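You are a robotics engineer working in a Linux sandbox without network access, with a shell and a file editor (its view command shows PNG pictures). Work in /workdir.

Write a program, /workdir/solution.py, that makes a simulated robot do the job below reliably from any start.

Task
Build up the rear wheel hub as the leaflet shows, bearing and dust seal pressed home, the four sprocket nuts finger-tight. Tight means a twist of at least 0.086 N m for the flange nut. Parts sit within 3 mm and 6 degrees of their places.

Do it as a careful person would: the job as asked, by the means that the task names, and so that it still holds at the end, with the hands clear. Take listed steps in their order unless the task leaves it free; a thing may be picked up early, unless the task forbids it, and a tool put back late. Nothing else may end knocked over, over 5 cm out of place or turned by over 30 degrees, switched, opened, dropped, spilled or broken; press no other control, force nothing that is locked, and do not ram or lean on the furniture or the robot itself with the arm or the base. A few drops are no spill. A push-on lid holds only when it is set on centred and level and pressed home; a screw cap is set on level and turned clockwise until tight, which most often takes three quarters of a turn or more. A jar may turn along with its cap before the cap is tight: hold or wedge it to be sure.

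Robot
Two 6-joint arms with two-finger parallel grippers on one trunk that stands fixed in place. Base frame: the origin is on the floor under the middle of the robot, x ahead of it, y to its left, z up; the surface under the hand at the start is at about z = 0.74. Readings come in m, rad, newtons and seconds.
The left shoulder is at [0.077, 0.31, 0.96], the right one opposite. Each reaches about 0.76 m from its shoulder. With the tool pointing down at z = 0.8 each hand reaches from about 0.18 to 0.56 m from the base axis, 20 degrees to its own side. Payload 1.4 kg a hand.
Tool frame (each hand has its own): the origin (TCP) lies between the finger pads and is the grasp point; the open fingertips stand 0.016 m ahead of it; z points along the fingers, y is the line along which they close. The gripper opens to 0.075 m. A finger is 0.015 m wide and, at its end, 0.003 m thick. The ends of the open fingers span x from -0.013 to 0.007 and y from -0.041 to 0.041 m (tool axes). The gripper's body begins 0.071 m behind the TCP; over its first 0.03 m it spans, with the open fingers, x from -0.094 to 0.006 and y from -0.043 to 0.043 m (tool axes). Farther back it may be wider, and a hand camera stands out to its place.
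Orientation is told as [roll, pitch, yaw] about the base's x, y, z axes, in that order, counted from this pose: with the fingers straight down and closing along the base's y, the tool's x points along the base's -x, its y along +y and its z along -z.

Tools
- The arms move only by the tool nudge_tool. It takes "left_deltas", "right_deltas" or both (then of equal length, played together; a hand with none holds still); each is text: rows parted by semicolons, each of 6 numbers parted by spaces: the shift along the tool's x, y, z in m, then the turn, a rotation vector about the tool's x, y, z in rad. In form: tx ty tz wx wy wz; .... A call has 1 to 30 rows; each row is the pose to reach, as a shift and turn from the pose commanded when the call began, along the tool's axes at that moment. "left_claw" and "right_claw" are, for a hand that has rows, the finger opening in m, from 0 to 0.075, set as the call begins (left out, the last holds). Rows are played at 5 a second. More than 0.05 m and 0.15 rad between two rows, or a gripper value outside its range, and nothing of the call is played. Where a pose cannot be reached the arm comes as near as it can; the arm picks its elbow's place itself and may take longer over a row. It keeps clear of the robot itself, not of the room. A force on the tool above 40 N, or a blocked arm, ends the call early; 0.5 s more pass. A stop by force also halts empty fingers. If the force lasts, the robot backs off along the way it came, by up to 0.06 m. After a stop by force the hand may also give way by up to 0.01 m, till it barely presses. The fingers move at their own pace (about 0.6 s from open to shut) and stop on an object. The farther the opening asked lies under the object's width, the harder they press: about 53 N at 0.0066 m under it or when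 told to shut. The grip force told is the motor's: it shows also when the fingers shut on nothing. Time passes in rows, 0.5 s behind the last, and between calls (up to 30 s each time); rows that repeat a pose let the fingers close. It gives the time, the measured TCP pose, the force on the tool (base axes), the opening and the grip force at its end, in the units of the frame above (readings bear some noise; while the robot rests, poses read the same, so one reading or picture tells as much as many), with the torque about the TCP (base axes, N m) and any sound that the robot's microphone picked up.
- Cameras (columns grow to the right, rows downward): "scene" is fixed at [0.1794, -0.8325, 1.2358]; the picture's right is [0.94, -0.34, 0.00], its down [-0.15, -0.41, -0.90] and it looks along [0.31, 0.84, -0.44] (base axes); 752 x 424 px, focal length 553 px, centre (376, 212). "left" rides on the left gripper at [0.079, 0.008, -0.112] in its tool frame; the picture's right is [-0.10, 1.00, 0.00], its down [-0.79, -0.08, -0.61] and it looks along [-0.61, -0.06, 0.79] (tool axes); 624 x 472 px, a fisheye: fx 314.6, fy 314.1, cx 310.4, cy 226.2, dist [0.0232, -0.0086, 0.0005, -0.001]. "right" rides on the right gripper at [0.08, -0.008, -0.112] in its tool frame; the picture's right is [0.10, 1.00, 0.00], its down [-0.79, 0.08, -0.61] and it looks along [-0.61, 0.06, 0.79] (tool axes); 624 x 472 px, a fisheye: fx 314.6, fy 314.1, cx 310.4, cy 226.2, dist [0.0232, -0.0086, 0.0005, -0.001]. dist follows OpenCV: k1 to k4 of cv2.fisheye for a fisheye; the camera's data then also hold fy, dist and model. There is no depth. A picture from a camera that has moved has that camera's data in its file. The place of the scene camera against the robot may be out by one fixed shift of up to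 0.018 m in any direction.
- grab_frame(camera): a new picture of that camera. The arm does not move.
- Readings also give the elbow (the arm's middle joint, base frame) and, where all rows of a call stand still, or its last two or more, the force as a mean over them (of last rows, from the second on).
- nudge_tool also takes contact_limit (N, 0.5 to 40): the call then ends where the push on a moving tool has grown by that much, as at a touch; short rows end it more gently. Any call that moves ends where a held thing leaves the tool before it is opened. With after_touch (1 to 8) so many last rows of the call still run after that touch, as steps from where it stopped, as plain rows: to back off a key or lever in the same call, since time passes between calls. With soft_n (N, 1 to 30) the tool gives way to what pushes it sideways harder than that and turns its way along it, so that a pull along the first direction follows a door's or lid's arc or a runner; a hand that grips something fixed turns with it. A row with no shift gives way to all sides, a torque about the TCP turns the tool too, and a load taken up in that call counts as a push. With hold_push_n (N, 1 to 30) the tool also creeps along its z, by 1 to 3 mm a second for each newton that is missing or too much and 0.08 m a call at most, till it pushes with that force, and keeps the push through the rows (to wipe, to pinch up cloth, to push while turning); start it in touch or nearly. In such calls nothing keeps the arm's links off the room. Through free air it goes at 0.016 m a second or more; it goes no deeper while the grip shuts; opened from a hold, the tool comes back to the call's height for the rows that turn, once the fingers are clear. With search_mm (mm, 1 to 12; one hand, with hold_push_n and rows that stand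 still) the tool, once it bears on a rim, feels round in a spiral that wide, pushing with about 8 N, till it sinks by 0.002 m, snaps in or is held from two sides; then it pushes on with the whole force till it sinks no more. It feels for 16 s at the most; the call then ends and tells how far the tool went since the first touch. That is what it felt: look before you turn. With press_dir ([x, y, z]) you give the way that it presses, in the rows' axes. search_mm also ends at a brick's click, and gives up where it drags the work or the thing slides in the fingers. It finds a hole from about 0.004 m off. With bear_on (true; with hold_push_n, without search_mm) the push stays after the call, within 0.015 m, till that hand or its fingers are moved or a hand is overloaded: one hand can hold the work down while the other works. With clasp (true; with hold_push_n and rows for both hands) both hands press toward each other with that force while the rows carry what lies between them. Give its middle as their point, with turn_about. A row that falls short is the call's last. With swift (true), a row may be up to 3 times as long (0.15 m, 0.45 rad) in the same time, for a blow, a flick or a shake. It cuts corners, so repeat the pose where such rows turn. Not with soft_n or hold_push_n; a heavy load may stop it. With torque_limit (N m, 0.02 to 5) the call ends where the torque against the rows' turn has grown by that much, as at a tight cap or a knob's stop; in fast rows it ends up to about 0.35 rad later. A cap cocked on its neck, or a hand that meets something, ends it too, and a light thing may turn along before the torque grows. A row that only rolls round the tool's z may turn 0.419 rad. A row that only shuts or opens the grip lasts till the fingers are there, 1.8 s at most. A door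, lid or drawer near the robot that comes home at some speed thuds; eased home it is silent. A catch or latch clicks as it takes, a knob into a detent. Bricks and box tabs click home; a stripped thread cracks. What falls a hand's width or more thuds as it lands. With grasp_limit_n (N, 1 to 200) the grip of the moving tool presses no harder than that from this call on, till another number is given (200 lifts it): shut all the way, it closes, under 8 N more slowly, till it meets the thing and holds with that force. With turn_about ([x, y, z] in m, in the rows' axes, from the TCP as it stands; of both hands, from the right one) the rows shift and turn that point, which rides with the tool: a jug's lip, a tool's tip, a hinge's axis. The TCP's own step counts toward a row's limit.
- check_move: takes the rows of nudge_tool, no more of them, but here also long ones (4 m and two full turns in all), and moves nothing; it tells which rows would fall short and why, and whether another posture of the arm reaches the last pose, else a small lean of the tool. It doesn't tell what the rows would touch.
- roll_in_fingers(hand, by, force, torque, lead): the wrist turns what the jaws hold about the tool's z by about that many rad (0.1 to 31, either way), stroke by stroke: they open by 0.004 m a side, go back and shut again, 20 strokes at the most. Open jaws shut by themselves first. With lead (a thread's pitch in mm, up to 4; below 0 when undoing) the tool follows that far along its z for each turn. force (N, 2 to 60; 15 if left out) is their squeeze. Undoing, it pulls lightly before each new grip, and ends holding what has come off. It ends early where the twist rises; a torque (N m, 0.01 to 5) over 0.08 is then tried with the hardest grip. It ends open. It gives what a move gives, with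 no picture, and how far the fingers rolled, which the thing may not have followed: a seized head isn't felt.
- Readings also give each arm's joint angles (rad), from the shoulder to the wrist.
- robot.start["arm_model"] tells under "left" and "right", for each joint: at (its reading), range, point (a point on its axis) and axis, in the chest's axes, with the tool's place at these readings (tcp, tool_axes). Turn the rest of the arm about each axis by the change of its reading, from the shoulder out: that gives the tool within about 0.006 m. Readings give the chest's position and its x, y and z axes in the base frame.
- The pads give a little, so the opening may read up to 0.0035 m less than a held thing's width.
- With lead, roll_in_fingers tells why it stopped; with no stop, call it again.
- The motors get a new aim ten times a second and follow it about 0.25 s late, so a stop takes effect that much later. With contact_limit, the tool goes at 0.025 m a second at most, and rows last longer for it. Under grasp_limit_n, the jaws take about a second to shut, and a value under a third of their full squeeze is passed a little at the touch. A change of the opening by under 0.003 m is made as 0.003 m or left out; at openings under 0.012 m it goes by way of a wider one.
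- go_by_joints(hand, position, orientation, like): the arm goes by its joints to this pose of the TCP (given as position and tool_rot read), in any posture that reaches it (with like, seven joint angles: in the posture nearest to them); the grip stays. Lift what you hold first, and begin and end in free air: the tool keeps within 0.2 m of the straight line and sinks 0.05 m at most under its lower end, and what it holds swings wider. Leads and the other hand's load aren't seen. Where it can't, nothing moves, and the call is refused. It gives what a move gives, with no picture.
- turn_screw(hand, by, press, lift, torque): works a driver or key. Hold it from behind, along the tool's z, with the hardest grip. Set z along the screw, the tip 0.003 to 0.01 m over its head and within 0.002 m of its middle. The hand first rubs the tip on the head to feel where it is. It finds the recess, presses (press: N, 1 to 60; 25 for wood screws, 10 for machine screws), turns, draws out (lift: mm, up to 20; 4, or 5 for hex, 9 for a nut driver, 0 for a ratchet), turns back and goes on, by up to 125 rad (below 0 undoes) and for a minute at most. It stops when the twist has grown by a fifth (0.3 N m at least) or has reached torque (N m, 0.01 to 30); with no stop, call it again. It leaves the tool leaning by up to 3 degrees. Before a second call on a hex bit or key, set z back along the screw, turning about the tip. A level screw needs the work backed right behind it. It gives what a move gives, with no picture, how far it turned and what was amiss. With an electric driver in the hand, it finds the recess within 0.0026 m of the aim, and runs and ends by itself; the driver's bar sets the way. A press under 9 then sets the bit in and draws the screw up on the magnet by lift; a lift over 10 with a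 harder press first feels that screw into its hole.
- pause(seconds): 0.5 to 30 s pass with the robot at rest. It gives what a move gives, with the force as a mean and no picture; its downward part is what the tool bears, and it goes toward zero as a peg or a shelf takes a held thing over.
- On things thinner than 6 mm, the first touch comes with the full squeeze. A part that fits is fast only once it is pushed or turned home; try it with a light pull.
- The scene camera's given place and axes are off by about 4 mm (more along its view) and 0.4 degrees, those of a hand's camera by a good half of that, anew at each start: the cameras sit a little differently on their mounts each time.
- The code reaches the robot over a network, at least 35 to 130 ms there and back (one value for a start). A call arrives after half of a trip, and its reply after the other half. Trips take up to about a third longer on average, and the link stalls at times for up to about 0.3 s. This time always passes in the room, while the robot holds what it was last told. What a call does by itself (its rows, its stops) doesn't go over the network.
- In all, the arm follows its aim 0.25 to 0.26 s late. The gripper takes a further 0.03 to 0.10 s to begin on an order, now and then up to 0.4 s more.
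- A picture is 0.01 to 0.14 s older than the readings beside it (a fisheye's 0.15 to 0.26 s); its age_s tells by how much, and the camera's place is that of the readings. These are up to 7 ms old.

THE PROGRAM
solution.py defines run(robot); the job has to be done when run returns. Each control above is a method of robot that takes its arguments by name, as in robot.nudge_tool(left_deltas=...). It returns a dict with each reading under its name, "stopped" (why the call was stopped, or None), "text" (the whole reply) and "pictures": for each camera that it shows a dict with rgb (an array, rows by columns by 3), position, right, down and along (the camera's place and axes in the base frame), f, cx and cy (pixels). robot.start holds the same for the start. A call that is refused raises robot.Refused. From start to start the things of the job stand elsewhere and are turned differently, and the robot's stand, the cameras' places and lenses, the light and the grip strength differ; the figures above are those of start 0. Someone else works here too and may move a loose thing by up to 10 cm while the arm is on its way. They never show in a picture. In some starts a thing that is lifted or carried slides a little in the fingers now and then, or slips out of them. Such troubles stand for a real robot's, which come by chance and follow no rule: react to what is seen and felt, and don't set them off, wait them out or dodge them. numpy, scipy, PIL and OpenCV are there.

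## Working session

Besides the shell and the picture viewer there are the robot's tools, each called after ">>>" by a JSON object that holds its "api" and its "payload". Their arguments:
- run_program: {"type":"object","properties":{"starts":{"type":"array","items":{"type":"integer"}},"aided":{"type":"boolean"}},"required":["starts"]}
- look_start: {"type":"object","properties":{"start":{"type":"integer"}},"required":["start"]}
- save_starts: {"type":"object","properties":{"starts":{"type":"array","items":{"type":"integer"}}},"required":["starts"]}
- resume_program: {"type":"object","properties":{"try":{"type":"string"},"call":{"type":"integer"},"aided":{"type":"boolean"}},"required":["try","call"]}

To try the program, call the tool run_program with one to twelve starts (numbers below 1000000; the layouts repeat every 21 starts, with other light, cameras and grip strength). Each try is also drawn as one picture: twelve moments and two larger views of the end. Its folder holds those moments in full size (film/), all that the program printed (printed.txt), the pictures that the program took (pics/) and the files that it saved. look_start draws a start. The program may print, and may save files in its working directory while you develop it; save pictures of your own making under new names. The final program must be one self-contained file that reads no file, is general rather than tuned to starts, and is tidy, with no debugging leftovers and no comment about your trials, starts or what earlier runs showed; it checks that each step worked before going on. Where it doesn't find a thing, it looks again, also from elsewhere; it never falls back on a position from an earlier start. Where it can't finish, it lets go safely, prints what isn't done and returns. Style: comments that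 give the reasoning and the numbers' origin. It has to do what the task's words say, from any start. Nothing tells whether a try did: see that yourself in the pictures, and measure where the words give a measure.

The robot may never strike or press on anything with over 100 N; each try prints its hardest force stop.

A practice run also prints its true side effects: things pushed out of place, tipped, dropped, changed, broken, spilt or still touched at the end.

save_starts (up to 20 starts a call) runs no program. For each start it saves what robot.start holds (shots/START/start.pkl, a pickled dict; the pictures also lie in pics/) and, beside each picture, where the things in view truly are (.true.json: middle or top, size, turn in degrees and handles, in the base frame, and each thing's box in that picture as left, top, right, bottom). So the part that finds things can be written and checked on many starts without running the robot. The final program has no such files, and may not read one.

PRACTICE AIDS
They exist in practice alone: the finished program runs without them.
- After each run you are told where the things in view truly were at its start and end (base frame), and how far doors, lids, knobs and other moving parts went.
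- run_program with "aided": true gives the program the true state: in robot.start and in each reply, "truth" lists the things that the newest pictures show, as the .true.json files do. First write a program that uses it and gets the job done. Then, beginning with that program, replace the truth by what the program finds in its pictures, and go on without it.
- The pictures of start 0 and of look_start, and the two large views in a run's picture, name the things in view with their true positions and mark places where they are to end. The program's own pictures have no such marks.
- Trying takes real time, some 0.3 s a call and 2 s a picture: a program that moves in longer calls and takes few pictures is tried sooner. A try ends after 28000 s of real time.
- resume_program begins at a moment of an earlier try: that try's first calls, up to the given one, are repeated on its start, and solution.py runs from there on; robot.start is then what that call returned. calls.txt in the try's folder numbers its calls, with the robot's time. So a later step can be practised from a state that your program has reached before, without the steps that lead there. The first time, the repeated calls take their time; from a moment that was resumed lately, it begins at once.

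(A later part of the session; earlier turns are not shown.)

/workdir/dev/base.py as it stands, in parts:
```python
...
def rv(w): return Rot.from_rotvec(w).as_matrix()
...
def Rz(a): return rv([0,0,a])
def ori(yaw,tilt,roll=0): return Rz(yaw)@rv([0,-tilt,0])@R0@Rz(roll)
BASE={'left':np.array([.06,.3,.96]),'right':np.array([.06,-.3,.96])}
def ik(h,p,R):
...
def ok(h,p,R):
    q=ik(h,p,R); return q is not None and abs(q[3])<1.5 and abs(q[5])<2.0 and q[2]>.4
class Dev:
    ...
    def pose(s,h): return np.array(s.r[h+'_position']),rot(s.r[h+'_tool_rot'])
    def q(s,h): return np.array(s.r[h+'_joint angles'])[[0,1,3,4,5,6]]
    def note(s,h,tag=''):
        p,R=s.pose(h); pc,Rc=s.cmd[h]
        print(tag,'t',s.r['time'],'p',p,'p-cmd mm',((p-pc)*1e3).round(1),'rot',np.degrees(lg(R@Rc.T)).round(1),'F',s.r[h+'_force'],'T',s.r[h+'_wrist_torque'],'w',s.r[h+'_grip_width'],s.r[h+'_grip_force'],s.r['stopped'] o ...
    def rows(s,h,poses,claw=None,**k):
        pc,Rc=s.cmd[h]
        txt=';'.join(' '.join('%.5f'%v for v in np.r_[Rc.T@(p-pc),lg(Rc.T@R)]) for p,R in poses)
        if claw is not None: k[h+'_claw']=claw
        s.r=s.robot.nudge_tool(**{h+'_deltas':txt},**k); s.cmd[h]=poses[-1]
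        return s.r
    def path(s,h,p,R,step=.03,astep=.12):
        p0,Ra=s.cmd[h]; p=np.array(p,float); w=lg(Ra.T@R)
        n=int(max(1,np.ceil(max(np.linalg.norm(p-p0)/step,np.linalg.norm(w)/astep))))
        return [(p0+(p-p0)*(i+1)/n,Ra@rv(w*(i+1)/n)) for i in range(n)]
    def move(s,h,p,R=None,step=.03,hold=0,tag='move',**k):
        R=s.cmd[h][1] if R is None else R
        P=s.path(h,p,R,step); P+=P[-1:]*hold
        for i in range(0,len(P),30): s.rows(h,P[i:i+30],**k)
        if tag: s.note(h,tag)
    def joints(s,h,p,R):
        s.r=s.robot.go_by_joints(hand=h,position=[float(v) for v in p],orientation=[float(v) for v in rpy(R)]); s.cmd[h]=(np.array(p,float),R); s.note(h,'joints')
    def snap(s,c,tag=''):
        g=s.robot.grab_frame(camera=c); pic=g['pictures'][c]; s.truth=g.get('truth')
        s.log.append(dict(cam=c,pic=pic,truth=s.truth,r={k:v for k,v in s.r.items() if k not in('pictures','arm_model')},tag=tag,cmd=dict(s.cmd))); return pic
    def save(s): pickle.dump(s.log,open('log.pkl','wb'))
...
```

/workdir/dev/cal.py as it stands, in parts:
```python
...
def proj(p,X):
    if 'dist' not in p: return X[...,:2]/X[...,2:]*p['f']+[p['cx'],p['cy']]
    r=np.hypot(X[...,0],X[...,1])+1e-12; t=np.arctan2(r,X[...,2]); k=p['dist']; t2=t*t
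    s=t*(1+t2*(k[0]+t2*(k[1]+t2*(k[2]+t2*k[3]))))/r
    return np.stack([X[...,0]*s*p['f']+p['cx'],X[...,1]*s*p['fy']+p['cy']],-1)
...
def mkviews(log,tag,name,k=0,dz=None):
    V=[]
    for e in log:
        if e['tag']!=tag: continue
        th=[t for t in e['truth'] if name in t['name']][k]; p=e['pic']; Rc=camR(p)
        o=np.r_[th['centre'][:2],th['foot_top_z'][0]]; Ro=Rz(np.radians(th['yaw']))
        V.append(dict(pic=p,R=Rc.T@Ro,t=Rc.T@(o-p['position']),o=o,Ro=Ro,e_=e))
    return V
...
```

View /workdir/v/m.png

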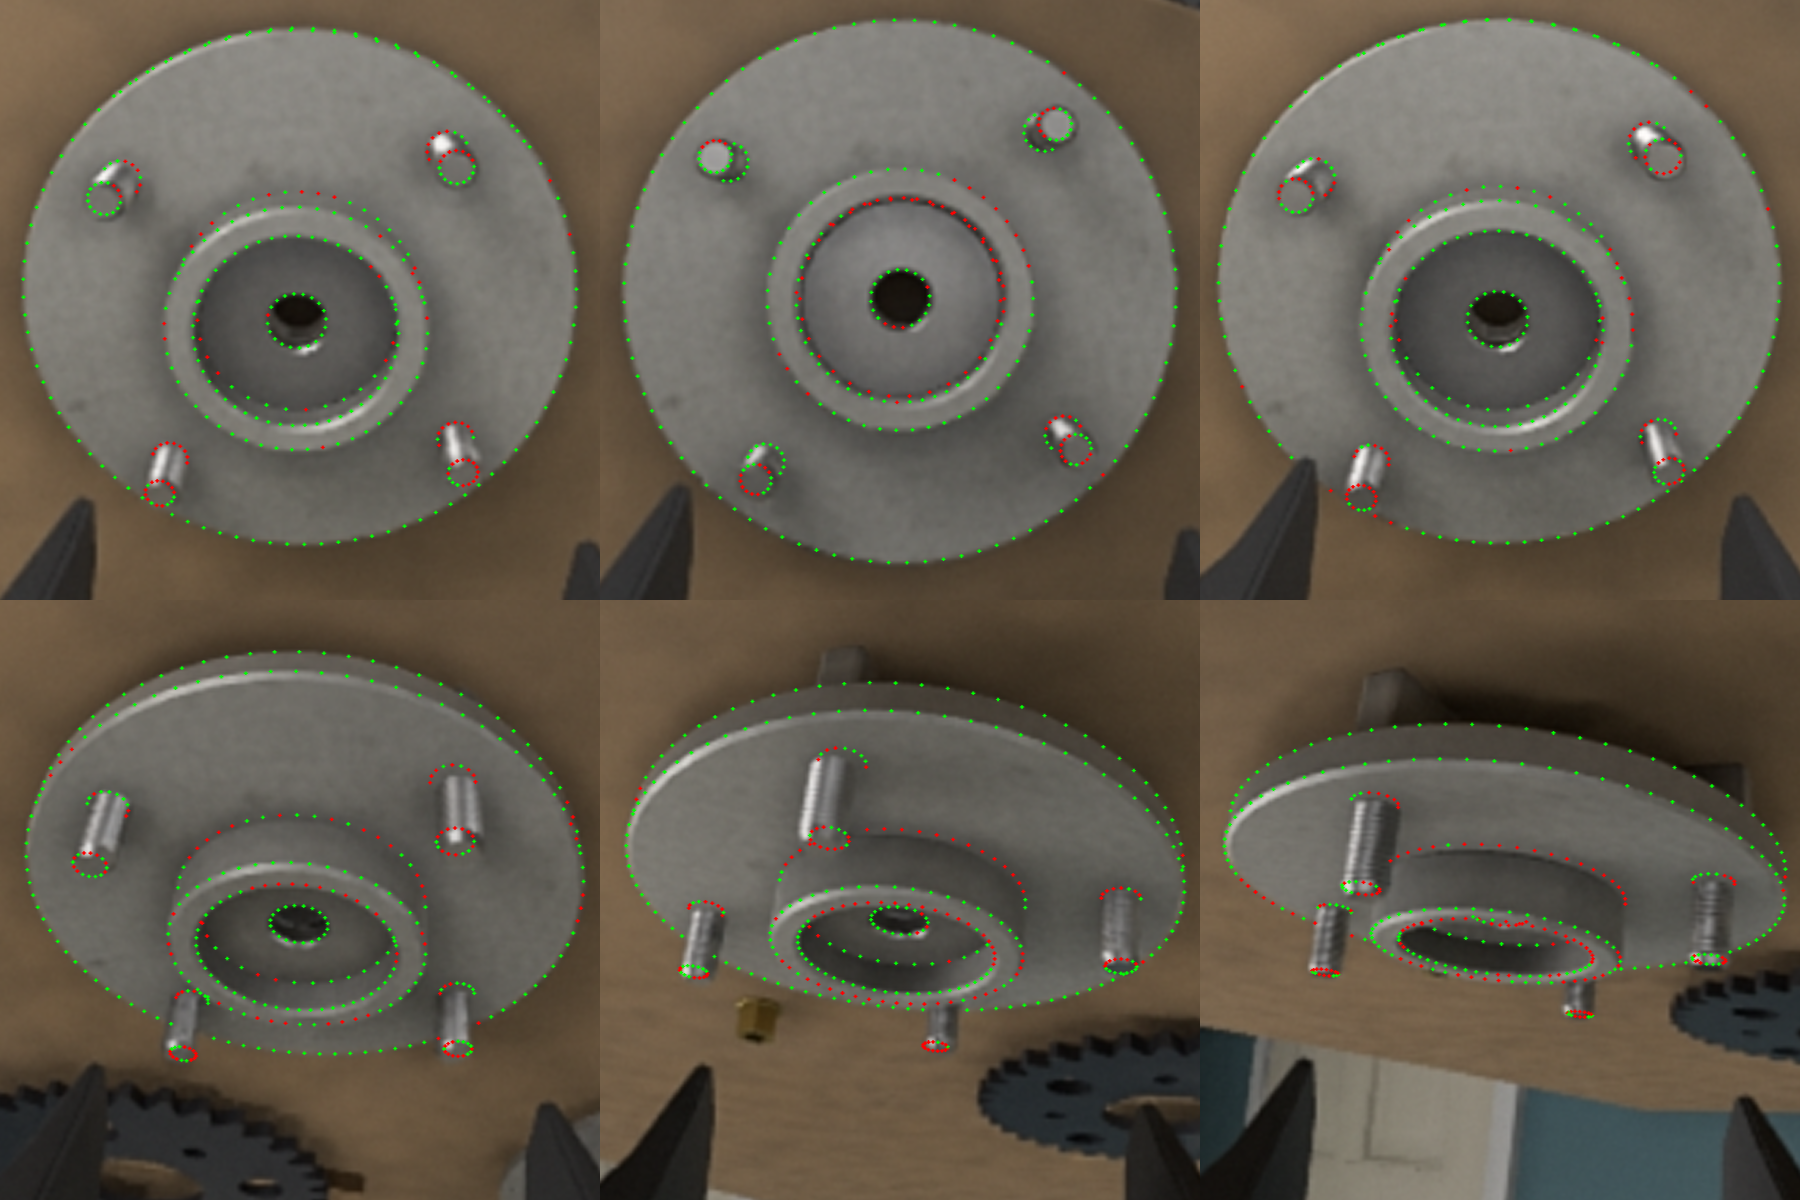

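```bash
cd /workdir
cat >> dev/base.py <<'EOF'
def fk(h,q):
    a,q2,q3,q4,q5,q6=q if h=='right' else (-q[0],q[1],q[2],q[3],np.pi-q[4],-q[5])
    Ry=lambda t:rv([0,t,0]); A=Rz(a); p=BASE[h]+A@[.02,0,0]; A=A@Ry(q2); p=p+A@[0,0,.264]; A=A@Ry(q3); p=p+A@[-.06,0,.245]; A=A@Ry(q4); p=p+A@[0,0,.074]
    R=A@rv([q5-np.pi/2,0,0])@Rz(q6)
    return p+.1663*R[:,2]+.044*R[:,0],R
def view(d,h,c,dist,yaw,tilt,roll=0,tag='',zmin=.785):
    R=ori(yaw,tilt,roll); cam=np.array([.08,-.008 if h=='right' else .008,-.112]); ray=np.array([-.35,0,.94])
    p=c-R@(cam+ray*dist)
    if not ok(h,p,R) or p[2]<zmin: print('skip',tag,p,ik(h,p,R)); return
    d.move(h,p,R,hold=2,tag=''); d.snap(h,tag)
EOF
cat > dev/e3.py <<'EOF'
def run(robot):
    d=Dev(robot); h='right'; t0=time.time()
    d.joints(h,[.45,-.2,.86],ori(.2,.1))
    q0=ik(h,*d.cmd[h]); print(fk(h,q0)[0])
    seq=list(np.arange(0,.021,.002))+list(np.arange(.018,-.021,-.002))+list(np.arange(-.018,.001,.002))
    for s in seq:
        d.rows(h,[fk(h,q0+s)]*2); print('%.0f'%(s*1e3),((ik(h,*d.pose(h))-q0)*1e3).round(1),((d.q(h)-q0)*1e3).round(0),d.r[h+'_force'])
    d.r=robot.pause(seconds=5); print('pause',((ik(h,*d.pose(h))-q0)*1e3).round(1),d.r[h+'_force'])
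    for k in range(3):
        d.rows(h,[fk(h,q0+.05*(-1)**k)]*3); print('away',((ik(h,*d.pose(h))-q0-.05*(-1)**k)*1e3).round(1))
        d.rows(h,[fk(h,q0+(-1)**(i//2)*.018*(1-i/28)) for i in range(29)]); print('dither',((ik(h,*d.pose(h))-q0)*1e3).round(1))
    print('wall',time.time()-t0)
    dam=np.array([.36,-.022,.751]); nut=np.array([.443,-.374,.746])
    d.move(h,[.36,-.05,.88],ori(.7,0))
    for dist,yaw,tilt,roll in[(.18,.7,0,0),(.18,.7,-.4,0),(.18,-.4,0,0),(.18,1.8,0,0),(.19,2.4,-.1,0),(.19,-1,-.1,0),(.19,.7,.5,0),(.19,1.8,.5,0)]: view(d,h,dam,dist,yaw,tilt,roll,'dam')
    d.move(h,[.36,-.05,.9],ori(.3,0)); d.move(h,[.44,-.37,.9],ori(0,0))
    for dist,yaw,tilt,roll in[(.17,0,0,0),(.17,0,-.4,0),(.17,-1,0,0),(.17,-1.4,.3,0),(.17,-1.4,.6,0)]: view(d,h,nut,dist,yaw,tilt,roll,'nut',.77)
    d.move(h,[.42,-.3,.95],ori(0,0))
    h='left'; d.joints(h,[.42,.2,.9],ori(-.3,0))
    for nm,c,az in(('bea',[.407,.089,.746],-.5),('sea',[.534,.118,.744],-.35),('tub',[.596,.179,.757],-.2)):
        for dist,yaw,tilt in[(.18,0,0),(.18,0,-.3),(.18,0,.25),(.19,0,.5),(.18,.7,.3),(.19,-.5,.4)]: view(d,h,np.array(c),dist,az+yaw,tilt,0,nm)
        d.move(h,d.cmd[h][0]+[0,0,.02],tag='')
    # the fingers, seen by the other hand
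    d.move(h,[.42,.2,.95],ori(-.3,0))
    d.move('right',[.36,-.08,.92],ori(np.pi/2,0)); 
    d.move(h,[.36,.03,.97],ori(-np.pi/2,0.3)); d.snap(h,'fing')
    d.move('right',[.36,-.08,.92],ori(0,0)); d.snap(h,'fing')
    d.move('right',[.36,-.08,.92],ori(0,0),claw=0,hold=4); d.snap(h,'fing'); d.snap('right','shut')
    d.move('right',[.36,-.08,.92],ori(np.pi/2,0)); d.snap(h,'fing')
    d.snap('scene')
    d.save(); print('wall',time.time()-t0)
EOF
cat dev/base.py dev/e3.py > solution.py
```

```text
(no output)
```

>>> {"api": "run_program", "payload": {"starts": [0], "aided": true}}

```text
start 0: the program crashed; ended at 46 s after 44 calls; force stops 0; side effects: none; picture: runs/005_start0/film.png
truly, at the start (base frame, m): rear wheel hub middle [0.508, -0.075, 0.771], turned -90.0 degrees; black distance tube middle [0.596, 0.179, 0.757], turned 103.0 degrees; rubber damper middle [0.36, -0.022, 0.751], turned 45.0 degrees; rubber damper middle [0.44, 0.303, 0.751], turned -37.0 degrees; rubber damper middle [0.588, 0.266, 0.751], turned -96.0 degrees; rubber damper middle [0.492, 0.192, 0.751], turned 77.0 degrees; sprocket carrier middle [0.383, -0.255, 0.761], turned -160.0 degrees; chain sprocket middle [0.574, -0.279, 0.752], turned -68.0 degrees; silver axle collar middle [0.619, -0.077, 0.751], turned 1.0 degrees; wheel bearing middle [0.407, 0.089, 0.746], turned 108.0 degrees; green dust seal middle [0.534, 0.118, 0.744], turned -27.0 degrees; flange nut middle [0.623, -0.032, 0.746], turned 98.0 degrees; flange nut middle [0.401, -0.134, 0.746], turned 1.0 degrees; flange nut middle [0.663, -0.138, 0.746], turned 136.0 degrees; flange nut middle [0.443, -0.374, 0.746], turned -75.0 degrees
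truly, at the end (base frame, m): rear wheel hub middle [0.508, -0.075, 0.771], turned -90.0 degrees; black distance tube middle [0.596, 0.179, 0.757], turned 103.0 degrees; rubber damper middle [0.36, -0.022, 0.751], turned 45.0 degrees; rubber damper middle [0.44, 0.303, 0.751], turned -37.0 degrees; rubber damper middle [0.588, 0.266, 0.751], turned -96.0 degrees; rubber damper middle [0.492, 0.192, 0.751], turned 77.0 degrees; sprocket carrier middle [0.383, -0.255, 0.761], turned -160.0 degrees; chain sprocket middle [0.574, -0.279, 0.752], turned -68.0 degrees; silver axle collar middle [0.619, -0.077, 0.751], turned 1.0 degrees; wheel bearing middle [0.407, 0.089, 0.746], turned 108.0 degrees; green dust seal middle [0.534, 0.118, 0.744], turned -27.0 degrees; flange nut middle [0.623, -0.032, 0.746], turned 98.0 degrees; flange nut middle [0.401, -0.134, 0.746], turned 1.0 degrees; flange nut middle [0.663, -0.138, 0.746], turned 136.0 degrees; flange nut middle [0.443, -0.374, 0.746], turned -75.0 degrees; rear hub leaflet middle [0.789, -0.075, 0.873], turned -90.0 degrees
.8  -4.    1.  -12.1  -2.1  -6.8] [ -5.  -3.   2. -13.  -2.  -8.] [-0.1, 0.1, -0.7]
-8 [ -4.   -3.3  -1.9 -10.   -2.   -6. ] [ -4.  -3.  -2. -11.  -2.  -8.] [-6.0, -1.7, -0.9]
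-10 [ -7.9  -4.2  -2.1 -11.8  -2.2  -9. ] [ -9.  -3.  -2. -13.  -2. -10.] [0.9, -0.6, -0.6]
-12 [-11.6  -4.5  -4.8 -13.   -7.   -8.7] [-12.  -5.  -2. -16.  -7. -10.] [0.1, 0.3, 0.5]
-14 [-15.4  -6.5 -14.3 -11.7 -11.7  -9.5] [-16.  -6. -14. -13. -12. -11.] [0.7, 0.0, -1.1]
-16 [-14.5  -8.9 -13.4 -16.  -10.3 -15.5] [-14. -10. -12. -16. -12. -15.] [3.9, 0.3, -0.3]
-18 [-16.7  -9.9 -19.3 -12.5 -18.3 -15.8] [-16. -10. -18. -14. -17. -17.] [0.1, 0.6, -0.6]
-20 [-16.2  -9.3 -26.2 -13.1 -18.  -15.3] [-16. -10. -25. -16. -17. -15.] [-5.1, 0.1, -1.1]
-18 [-17.7 -11.6 -19.2 -17.9 -18.2 -16.8] [-18. -12. -19. -20. -17. -17.] [0.7, 0.5, 0.0]
-16 [-16.7 -12.2 -17.3 -16.1 -18.1 -15.8] [-16. -12. -18. -16. -17. -17.] [2.1, 0.6, 0.3]
-14 [-14.3 -13.2  -7.2 -18.2 -16.3 -15.4] [-14. -12.  -9. -18. -17. -17.] [1.8, 0.4, 0.7]
-12 [-13.7 -12.6  -1.7 -19.2 -16.6 -16.8] [-14. -12.  -2. -20. -17. -17.] [2.0, 0.5, 0.7]
-10 [-11.4 -12.6  -3.6 -11.2 -12.7 -15.5] [-12. -12.  -4. -13. -14. -17.] [-0.7, -0.2, -0.4]
-8 [ -9.9 -13.3  -2.9 -11.3 -12.5 -14. ] [-11. -13.  -4. -13. -14. -15.] [1.1, -0.6, 0.9]
-6 [ -7.5 -12.6   1.1 -13.  -10.4  -4.6] [ -7. -12.   2. -14.  -9.  -6.] [0.7, -0.1, 1.0]
-4 [-7.  -9.5 -1.1 -6.8 -9.9 -6.1] [ -7.  -8.  -2.  -6. -10.  -6.] [-0.5, 0.3, 0.7]
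-2 [-3.3 -7.7  4.6 -7.1 -5.  -4.3] [-4. -6.  3. -7. -7. -6.] [1.8, 0.2, 0.2]
-0 [-2.6 -5.5  6.3 -4.1 -4.3 -4.5] [-2. -5.  5. -6. -3. -6.] [-6.3, -1.7, -0.4]
pause [-2.3 -6.6  7.3 -5.9 -5.2 -4.3] [-0.8, -1.2, 0.2]
Traceback (most recent call last):
  File "solution.py", line 74, in run
    d.rows(h,[fk(h,q0+.05*(-1)**k)]*3); print('away',((ik(h,*d.pose(h))-q0-.05*(-1)**k)*1e3).round(1))
    ~~~~~~^^^^^^^^^^^^^^^^^^^^^^^^^^^^
  File "solution.py", line 37, in rows
    s.r=s.robot.nudge_tool(**{h+'_deltas':txt},**k); s.cmd[h]=poses[-1]
        ~~~~~~~~~~~~~~~~~~^^^^^^^^^^^^^^^^^^^^^^^^^
Refused: row 1 steps farther than a row can; nothing moved
```

```bash
cd /workdir; head -32 runs/005_start0/printed.txt | cut -c1-150
```

```text
joints t 1.0 p [ 0.4482 -0.1986  0.8583] p-cmd mm [-1.8  1.4 -1.7] rot [ 0.3  0.6 -0.2] F [-4.1, -1.0, -0.2] T [-0.04, 0.1, -0.02] w 0.075 0.1  
[ 0.45 -0.2   0.86]
0 [ 0.8  5.7 -2.8  7.8 -4.9  6.8] [ 0.  6. -4.  7. -5.  6.] [-1.1, 0.7, -0.9]
2 [ 1.   3.9  3.4  1.5 -4.8  7. ] [ 0.  6.  2.  3. -5.  6.] [1.1, 0.3, 0.1]
4 [5.8 4.  4.2 2.9 2.1 6.8] [5. 6. 2. 5. 2. 6.] [-0.2, 0.2, -0.7]
6 [7.7 4.2 4.3 2.8 5.2 8.7] [7. 6. 2. 3. 5. 8.] [0.2, -0.9, 0.0]
8 [6.2 6.4 1.7 9.2 4.8 7.3] [5. 6. 3. 8. 4. 8.] [3.4, 1.1, -0.4]
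10 [8.1 6.1 6.2 9.  4.7 9.2] [9. 6. 5. 8. 5. 8.] [0.2, -0.4, 1.2]
12 [11.9 10.2  6.4 16.  10.2 11. ] [12. 11.  7. 15. 11. 10.] [-1.4, 0.1, 0.1]
14 [13.6  9.7 13.3 12.6 11.1 11.7] [12. 11. 12. 14. 11. 11.] [-0.2, 0.0, 0.9]
16 [14.5 13.2 11.1 17.6 14.8 13.7] [14. 14.  9. 19. 14. 13.] [2.0, 0.2, 0.8]
18 [14.3 19.  12.8 21.  12.1 12.5] [14. 16. 16. 19. 12. 13.] [-1.4, -0.8, -0.1]
20 [18.  17.  18.5 18.6 15.1 14.1] [17. 16. 19. 17. 14. 13.] [-0.3, -0.5, 0.7]
18 [16.6 17.8 17.9 18.3 15.1 13.8] [16. 18. 17. 19. 14. 13.] [-4.2, -0.4, -0.7]
16 [15.3 17.3 18.4 12.3 14.5 14.5] [16. 18. 17. 12. 14. 15.] [0.5, 0.1, 0.7]
14 [15.9 19.   9.2 15.6 12.7 14.1] [16. 18. 10. 14. 12. 15.] [4.1, 1.1, 0.7]
12 [13.1 18.3  9.9 11.7 13.  14.2] [12. 18. 10. 10. 12. 13.] [1.2, 0.9, 0.0]
10 [12.  18.6  8.  13.2 12.9 13.1] [12. 18.  9. 12. 12. 13.] [-1.0, -0.1, -0.9]
8 [ 9.8 16.4  5.4 13.1 13.2 13. ] [10. 16.  5. 12. 12. 13.] [-0.6, 0.1, -0.3]
6 [ 5.6 15.1  4.1 10.4  8.4 11.7] [ 5. 14.  5.  8.  7. 11.] [0.8, 0.8, -0.4]
4 [ 5.1 13.8  0.7  9.   8.2  4.2] [ 5. 14.  0. 10.  9.  4.] [0.8, 0.8, 0.2]
2 [ 0.5 12.7 -1.6  9.   2.5  5.6] [ 2. 13.  0.  8.  4.  4.] [0.8, -0.2, 0.1]
0 [ 0.  11.9 -4.3  8.6  3.5  3.1] [ 0. 13. -5.  8.  4.  3.] [0.0, 0.5, -0.6]
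-2 [ 0.1 -1.9  9.  -6.9  3.2  2.1] [ 0. -1.  9. -7.  4.  4.] [1.0, 1.2, 0.3]
-4 [-3.  -1.   3.9 -5.7  3.2  0.9] [-4. -1.  3. -6.  4.  1.] [-0.5, -0.4, -0.2]
-6 [ -5.8  -4.    1.  -12.1  -2.1  -6.8] [ -5.  -3.   2. -13.  -2.  -8.] [-0.1, 0.1, -0.7]
-8 [ -4.   -3.3  -1.9 -10.   -2.   -6. ] [ -4.  -3.  -2. -11.  -2.  -8.] [-6.0, -1.7, -0.9]
-10 [ -7.9  -4.2  -2.1 -11.8  -2.2  -9. ] [ -9.  -3.  -2. -13.  -2. -10.] [0.9, -0.6, -0.6]
-12 [-11.6  -4.5  -4.8 -13.   -7.   -8.7] [-12.  -5.  -2. -16.  -7. -10.] [0.1, 0.3, 0.5]
-14 [-15.4  -6.5 -14.3 -11.7 -11.7  -9.5] [-16.  -6. -14. -13. -12. -11.] [0.7, 0.0, -1.1]
-16 [-14.5  -8.9 -13.4 -16.  -10.3 -15.5] [-14. -10. -12. -16. -12. -15.] [3.9, 0.3, -0.3]
-18 [-16.7  -9.9 -19.3 -12.5 -18.3 -15.8] [-16. -10. -18. -14. -17. -17.] [0.1, 0.6, -0.6]
```

```bash
cd /workdir; python3 - <<'EOF'
s=open('dev/e3.py').read()
a=s.index("    seq=list"); b=s.index("    print('wall',time.time()-t0)\n    dam")
new='''    rng=np.random.default_rng(0); R=ori(.2,.1)
    A=np.array([.006,.016,.012,.014,.012,.012])
    schemes={'none':[0]*3,'d1x16':[(-1)**i*(1-i/16)*1.5 for i in range(17)],'d2x16':[(-1)**(i//2)*(1-i/16) for i in range(17)],'d1x28':[(-1)**i*(1-i/28)*1.5 for i in range(29)],'d1x8':[(-1)**i*(1-i/8)*1.5 for i in range(9)]}
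    for nm,sq in schemes.items():
        E=[];Q=[]
        for k in range(8):
            p=np.array([.45,-.2,.86])+rng.uniform(-.012,.012,3); q=ik(h,p,R)
            d.rows(h,d.path(h,p,R)+[fk(h,q+A*s) for s in sq]); E.append((d.pose(h)[0]-p)*1e3); Q.append((ik(h,*d.pose(h))-q)*1e3)
        print(nm,'mean',np.mean(E,0).round(2),'sd',np.std(E,0).round(2),'q',np.mean(Q,0).round(1),np.std(Q,0).round(1))
    for k in range(4):
        p=np.array([.45,-.2,.86])+rng.uniform(-.012,.012,3); d.move(h,p,R,tag=''); out=[]
        for i in range(7):
            e=d.pose(h)[0]-p; out.append((e*1e3).round(1)); d.move(h,d.cmd[h][0]-.7*e,R,tag='')
        print(*out)
    for i in range(4): d.r=robot.pause(seconds=.5); d.note(h)
'''
open('dev/e3.py','w').write(s[:a]+new+s[b:])
EOF
cat dev/base.py dev/e3.py > solution.py
```

```text
(no output)
```

>>> {"api": "run_program", "payload": {"starts": [0], "aided": true}}

```text
start 0: the program ran to its end; ended at 255 s after 141 calls; force stops 0; side effects: none; picture: runs/006_start0/film.png
truly, at the start (base frame, m): rear wheel hub middle [0.508, -0.075, 0.771], turned -90.0 degrees; black distance tube middle [0.596, 0.179, 0.757], turned 103.0 degrees; rubber damper middle [0.36, -0.022, 0.751], turned 45.0 degrees; rubber damper middle [0.44, 0.303, 0.751], turned -37.0 degrees; rubber damper middle [0.588, 0.266, 0.751], turned -96.0 degrees; rubber damper middle [0.492, 0.192, 0.751], turned 77.0 degrees; sprocket carrier middle [0.383, -0.255, 0.761], turned -160.0 degrees; chain sprocket middle [0.574, -0.279, 0.752], turned -68.0 degrees; silver axle collar middle [0.619, -0.077, 0.751], turned 1.0 degrees; wheel bearing middle [0.407, 0.089, 0.746], turned 108.0 degrees; green dust seal middle [0.534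, 0.118, 0.744], turned -27.0 degrees; flange nut middle [0.623, -0.032, 0.746], turned 98.0 degrees; flange nut middle [0.401, -0.134, 0.746], turned 1.0 degrees; flange nut middle [0.663, -0.138, 0.746], turned 136.0 degrees; flange nut middle [0.443, -0.374, 0.746], turned -75.0 degrees
truly, at the end (base frame, m): rear wheel hub middle [0.508, -0.075, 0.771], turned -90.0 degrees; black distance tube middle [0.596, 0.179, 0.757], turned 103.0 degrees; rubber damper middle [0.36, -0.022, 0.751], turned 45.0 degrees; rubber damper middle [0.44, 0.303, 0.751], turned -37.0 degrees; rubber damper middle [0.588, 0.266, 0.751], turned -96.0 degrees; rubber damper middle [0.492, 0.192, 0.751], turned 77.0 degrees; sprocket carrier middle [0.383, -0.255, 0.761], turned -160.0 degrees; chain sprocket middle [0.574, -0.279, 0.752], turned -68.0 degrees; silver axle collar middle [0.619, -0.077, 0.751], turned 1.0 degrees; wheel bearing middle [0.407, 0.089, 0.746], turned 108.0 degrees; green dust seal middle [0.534, 0.118, 0.744], turned -27.0 degrees; flange nut middle [0.623, -0.032, 0.746], turned 98.0 degrees; flange nut middle [0.401, -0.134, 0.746], turned 1.0 degrees; flange nut middle [0.663, -0.138, 0.746], turned 136.0 degrees; flange nut middle [0.443, -0.374, 0.746], turned -75.0 degrees
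F [0.3, -0.9, 0.4] T [0.03, -0.02, -0.01] w 0.075 0.1  
 t 179.9 p [ 0.4449 -0.1983  0.8622] p-cmd mm [ 0.1 -1.3 -1.3] rot [-0.1  0.   0. ] F [-1.1, 0.8, -1.4] T [0.04, -0.04, 0.0] w 0.075 0.1  
wall 72.65424394607544
move t 181.7 p [ 0.3617 -0.049   0.8813] p-cmd mm [1.7 1.  1.3] rot [ 0.  -0.2 -0.2] F [-6.0, -4.8, -2.2] T [0.07, -0.1, 0.01] w 0.075 0.0  
skip dam [0.3839 0.0086 0.7971] None
move t 200.1 p [ 0.3028 -0.0066  0.8903] p-cmd mm [-57.2  43.4  -9.7] rot [-25.5 -26.3  65.6] F [-1.1, -3.3, -0.4] T [0.0, 0.04, 0.01] w 0.075 0.0  
move t 202.5 p [ 0.4991 -0.0324  1.0298] p-cmd mm [ 59.1 337.6 129.8] rot [-27.3 -25.9  69.6] F [-1.6, -1.1, -0.2] T [0.02, -0.07, -0.02] w 0.075 0.1  ["right hand out of reach, approached as far as the arm can: row 9 (row 9: the arm can't take that pose from this posture; short by 0.029 m and 0.017 rad)"]
skip nut [ 0.4805 -0.366   0.782 ] None
move t 211.3 p [ 0.4127 -0.1012  1.0763] p-cmd mm [ -7.3 198.8 126.3] rot [-40.7 -12.2 121.7] F [-2.9, -2.4, -4.0] T [0.06, -0.12, -0.08] w 0.075 0.0  
joints t 212.6 p [0.4201 0.1968 0.9012] p-cmd mm [ 0.1 -3.2  1.2] rot [ 0.  -0.5 -0.6] F [-5.7, 1.6, -1.7] T [0.03, -0.1, -0.06] w 0.075 0.1  
skip bea [0.4323 0.0661 0.7956] None
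skip sea [0.5472 0.1047 0.8012] None
skip sea [0.5624 0.0991 0.7936] None
skip tub [0.6111 0.1678 0.8142] None
skip tub [0.6269 0.1646 0.8066] None
skip tub [0.5967 0.1707 0.8166] None
skip tub [0.5993 0.1717 0.8167] None
move t 241.7 p [0.4218 0.1978 0.9474] p-cmd mm [ 1.8 -2.2 -2.6] rot [-0.4  0.4 -0.1] F [-0.3, -0.5, -0.7] T [-0.01, -0.03, -0.04] w 0.075 0.1  
move t 243.2 p [ 0.376  -0.1562  1.051 ] p-cmd mm [ 16.  -76.2 131. ] rot [-25.3 -26.5  62.9] F [2.4, 2.3, 1.7] T [-0.04, 0.05, 0.03] w 0.075 0.1  ['right hand out of reach, approached as far as the arm can: row 5 (row 5: joint 6 at its end (1 is at the shoulder); short by 0.008 m and 0.052 rad)']
move t 246.0 p [0.3616 0.0322 0.9688] p-cmd mm [ 1.6  2.2 -1.2] rot [0.3 0.2 0.2] F [-5.1, 4.2, -3.2] T [-0.01, -0.05, 0.08] w 0.075 0.1  
move t 249.4 p [ 0.3751 -0.1571  1.0493] p-cmd mm [ 15.1 -77.1 129.3] rot [-25.2 -26.8  63.2] F [1.4, 2.7, 0.6] T [-0.11, -0.01, 0.06] w 0.075 0.1  
move t 251.7 p [ 0.3749 -0.1569  1.0492] p-cmd mm [ 14.9 -76.9 129.2] rot [-25.2 -26.8  63.3] F [-0.6, -0.1, 0.4] T [-0.05, 0.04, -0.03] w 0.0 37.2  
move t 255.2 p [ 0.3749 -0.1573  1.0513] p-cmd mm [ 14.9 -77.3 131.3] rot [-25.1 -26.9  63. ] F [-0.4, 1.3, 0.7] T [0.01, -0.04, -0.05] w 0.0 38.2  
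wall 128.0648512840271
```

```bash
cd /workdir; cut -c1-220 runs/006_start0/printed.txt
```

```text
joints t 1.0 p [ 0.4482 -0.1986  0.8583] p-cmd mm [-1.8  1.4 -1.7] rot [ 0.3  0.6 -0.2] F [-4.1, -1.0, -0.2] T [-0.04, 0.1, -0.02] w 0.075 0.1  
[ 0.45 -0.2   0.86]
none mean [-0.43  1.27  0.26] sd [1.13 1.21 2.84] q [ 2.   0.8 -2.1  2.9 -3.   1.1] [3.  7.4 5.2 6.4 1.6 3.8]
d1x16 mean [-0.43  0.18 -0.69] sd [0.54 0.63 1.11] q [ 0.8  0.7  1.9 -1.1  0.5  0.8] [1.6 2.6 1.8 2.  0.8 2.1]
d2x16 mean [-0.11  0.06 -0.51] sd [0.76 0.41 0.96] q [ 0.1  2.3 -1.5  1.3 -0.2  0.1] [1.7 2.2 2.7 1.7 1.6 1.5]
d1x28 mean [ 0.08  0.52 -0.16] sd [0.74 0.44 0.87] q [ 1.2  1.5 -1.8  0.8  0.6  2.1] [1.4 1.6 2.9 2.6 1.4 1.2]
d1x8 mean [-0.15 -0.01 -1.34] sd [0.98 0.98 0.9 ] q [ 0.5  1.9  2.5 -3.4  1.  -0.5] [2.  2.5 3.9 1.3 1.2 1.6]
[-1.3  0.4 -2.1] [1.1 0.8 0.7] [0.1 0.4 0.5] [-0.7 -0.2  0. ] [-0.8 -0.3 -0.2] [-0.7 -0.4 -0.2] [0.6 0.1 0.8]
[-0.1  0.1  2.8] [ 0.7 -0.9  1.3] [ 0.1 -0.7  0.4] [-0.1 -0.2  0.3] [-0.1 -0.2  0.3] [-0.2  0.2  0.2] [-0.2  0.1  0.2]
[-0.5  1.7  1.3] [-0.1  0.5  1.1] [ 0.1 -0.4 -0.1] [ 0.1 -0.4  0. ] [ 0.2 -0.7  0. ] [ 0.1 -0.7  0. ] [-0.  -0.3  0. ]
[ 2.6 -1.7 -3.1] [1.3 0.5 0.1] [-0.8 -0.2 -0.4] [-1.  -0.6 -0.7] [-0.8  0.2 -0.3] [-0.4  0.1  0.6] [-0.6  0.2  0.6]
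 t 176.8 p [ 0.4448 -0.1983  0.8621] p-cmd mm [-0.  -1.3 -1.4] rot [-0.1  0.   0. ] F [-0.5, 0.7, -1.0] T [0.02, -0.01, 0.01] w 0.075 0.0  
 t 177.9 p [ 0.4449 -0.1983  0.8622] p-cmd mm [ 0.1 -1.3 -1.3] rot [-0.1  0.   0. ] F [-0.2, 0.5, -1.0] T [-0.01, -0.02, -0.01] w 0.075 0.1  
 t 178.9 p [ 0.4449 -0.1983  0.8622] p-cmd mm [ 0.1 -1.3 -1.3] rot [-0.1  0.   0. ] F [0.3, -0.9, 0.4] T [0.03, -0.02, -0.01] w 0.075 0.1  
 t 179.9 p [ 0.4449 -0.1983  0.8622] p-cmd mm [ 0.1 -1.3 -1.3] rot [-0.1  0.   0. ] F [-1.1, 0.8, -1.4] T [0.04, -0.04, 0.0] w 0.075 0.1  
wall 72.65424394607544
move t 181.7 p [ 0.3617 -0.049   0.8813] p-cmd mm [1.7 1.  1.3] rot [ 0.  -0.2 -0.2] F [-6.0, -4.8, -2.2] T [0.07, -0.1, 0.01] w 0.075 0.0  
skip dam [0.3839 0.0086 0.7971] None
move t 200.1 p [ 0.3028 -0.0066  0.8903] p-cmd mm [-57.2  43.4  -9.7] rot [-25.5 -26.3  65.6] F [-1.1, -3.3, -0.4] T [0.0, 0.04, 0.01] w 0.075 0.0  
move t 202.5 p [ 0.4991 -0.0324  1.0298] p-cmd mm [ 59.1 337.6 129.8] rot [-27.3 -25.9  69.6] F [-1.6, -1.1, -0.2] T [0.02, -0.07, -0.02] w 0.075 0.1  ["right hand out of reach, approached as far as the arm can: row 9 (r
skip nut [ 0.4805 -0.366   0.782 ] None
move t 211.3 p [ 0.4127 -0.1012  1.0763] p-cmd mm [ -7.3 198.8 126.3] rot [-40.7 -12.2 121.7] F [-2.9, -2.4, -4.0] T [0.06, -0.12, -0.08] w 0.075 0.0  
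joints t 212.6 p [0.4201 0.1968 0.9012] p-cmd mm [ 0.1 -3.2  1.2] rot [ 0.  -0.5 -0.6] F [-5.7, 1.6, -1.7] T [0.03, -0.1, -0.06] w 0.075 0.1  
skip bea [0.4323 0.0661 0.7956] None
skip sea [0.5472 0.1047 0.8012] None
skip sea [0.5624 0.0991 0.7936] None
skip tub [0.6111 0.1678 0.8142] None
skip tub [0.6269 0.1646 0.8066] None
skip tub [0.5967 0.1707 0.8166] None
skip tub [0.5993 0.1717 0.8167] None
move t 241.7 p [0.4218 0.1978 0.9474] p-cmd mm [ 1.8 -2.2 -2.6] rot [-0.4  0.4 -0.1] F [-0.3, -0.5, -0.7] T [-0.01, -0.03, -0.04] w 0.075 0.1  
move t 243.2 p [ 0.376  -0.1562  1.051 ] p-cmd mm [ 16.  -76.2 131. ] rot [-25.3 -26.5  62.9] F [2.4, 2.3, 1.7] T [-0.04, 0.05, 0.03] w 0.075 0.1  ['right hand out of reach, approached as far as the arm can: row 5 (row 5
move t 246.0 p [0.3616 0.0322 0.9688] p-cmd mm [ 1.6  2.2 -1.2] rot [0.3 0.2 0.2] F [-5.1, 4.2, -3.2] T [-0.01, -0.05, 0.08] w 0.075 0.1  
move t 249.4 p [ 0.3751 -0.1571  1.0493] p-cmd mm [ 15.1 -77.1 129.3] rot [-25.2 -26.8  63.2] F [1.4, 2.7, 0.6] T [-0.11, -0.01, 0.06] w 0.075 0.1  
move t 251.7 p [ 0.3749 -0.1569  1.0492] p-cmd mm [ 14.9 -76.9 129.2] rot [-25.2 -26.8  63.3] F [-0.6, -0.1, 0.4] T [-0.05, 0.04, -0.03] w 0.0 37.2  
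move t 255.2 p [ 0.3749 -0.1573  1.0513] p-cmd mm [ 14.9 -77.3 131.3] rot [-25.1 -26.9  63. ] F [-0.4, 1.3, 0.7] T [0.01, -0.04, -0.05] w 0.0 38.2  
wall 128.0648512840271
```

```bash
cd /workdir
python3 - <<'EOF'
import sys; sys.path.insert(0,'dev')
from cal import *
log=pickle.load(open('runs/006_start0/log.pkl','rb'))
ims=[]
for tag,name,hw in(('dam','damper',90),('bea','bearing',60),('sea','seal',60),('tub','tube',60)):
    for v in mkviews([e for e in log if e['tag']==tag and any(name in t['name'] for t in e['truth'])],tag,name)[:5 if tag=='dam' else 3 if tag=='bea' else 2]:
        c=proj(v['pic'],v['t']+v['R']@[0,0,.01]); sc=225/hw
        M=np.array([[sc,0,225-c[0]*sc],[0,sc,225-c[1]*sc]]); im=cv2.warpAffine(v['pic']['rgb'][...,::-1].copy(),M,(450,450),flags=cv2.INTER_CUBIC)
        ims.append((255*(im/255.)**.6).astype(np.uint8))
while len(ims)%4: ims.append(ims[0]*0)
cv2.imwrite('v/m.png',np.vstack([np.hstack(ims[i:i+4]) for i in range(0,len(ims),4)]))
EOF
```

```text
(no output)
```

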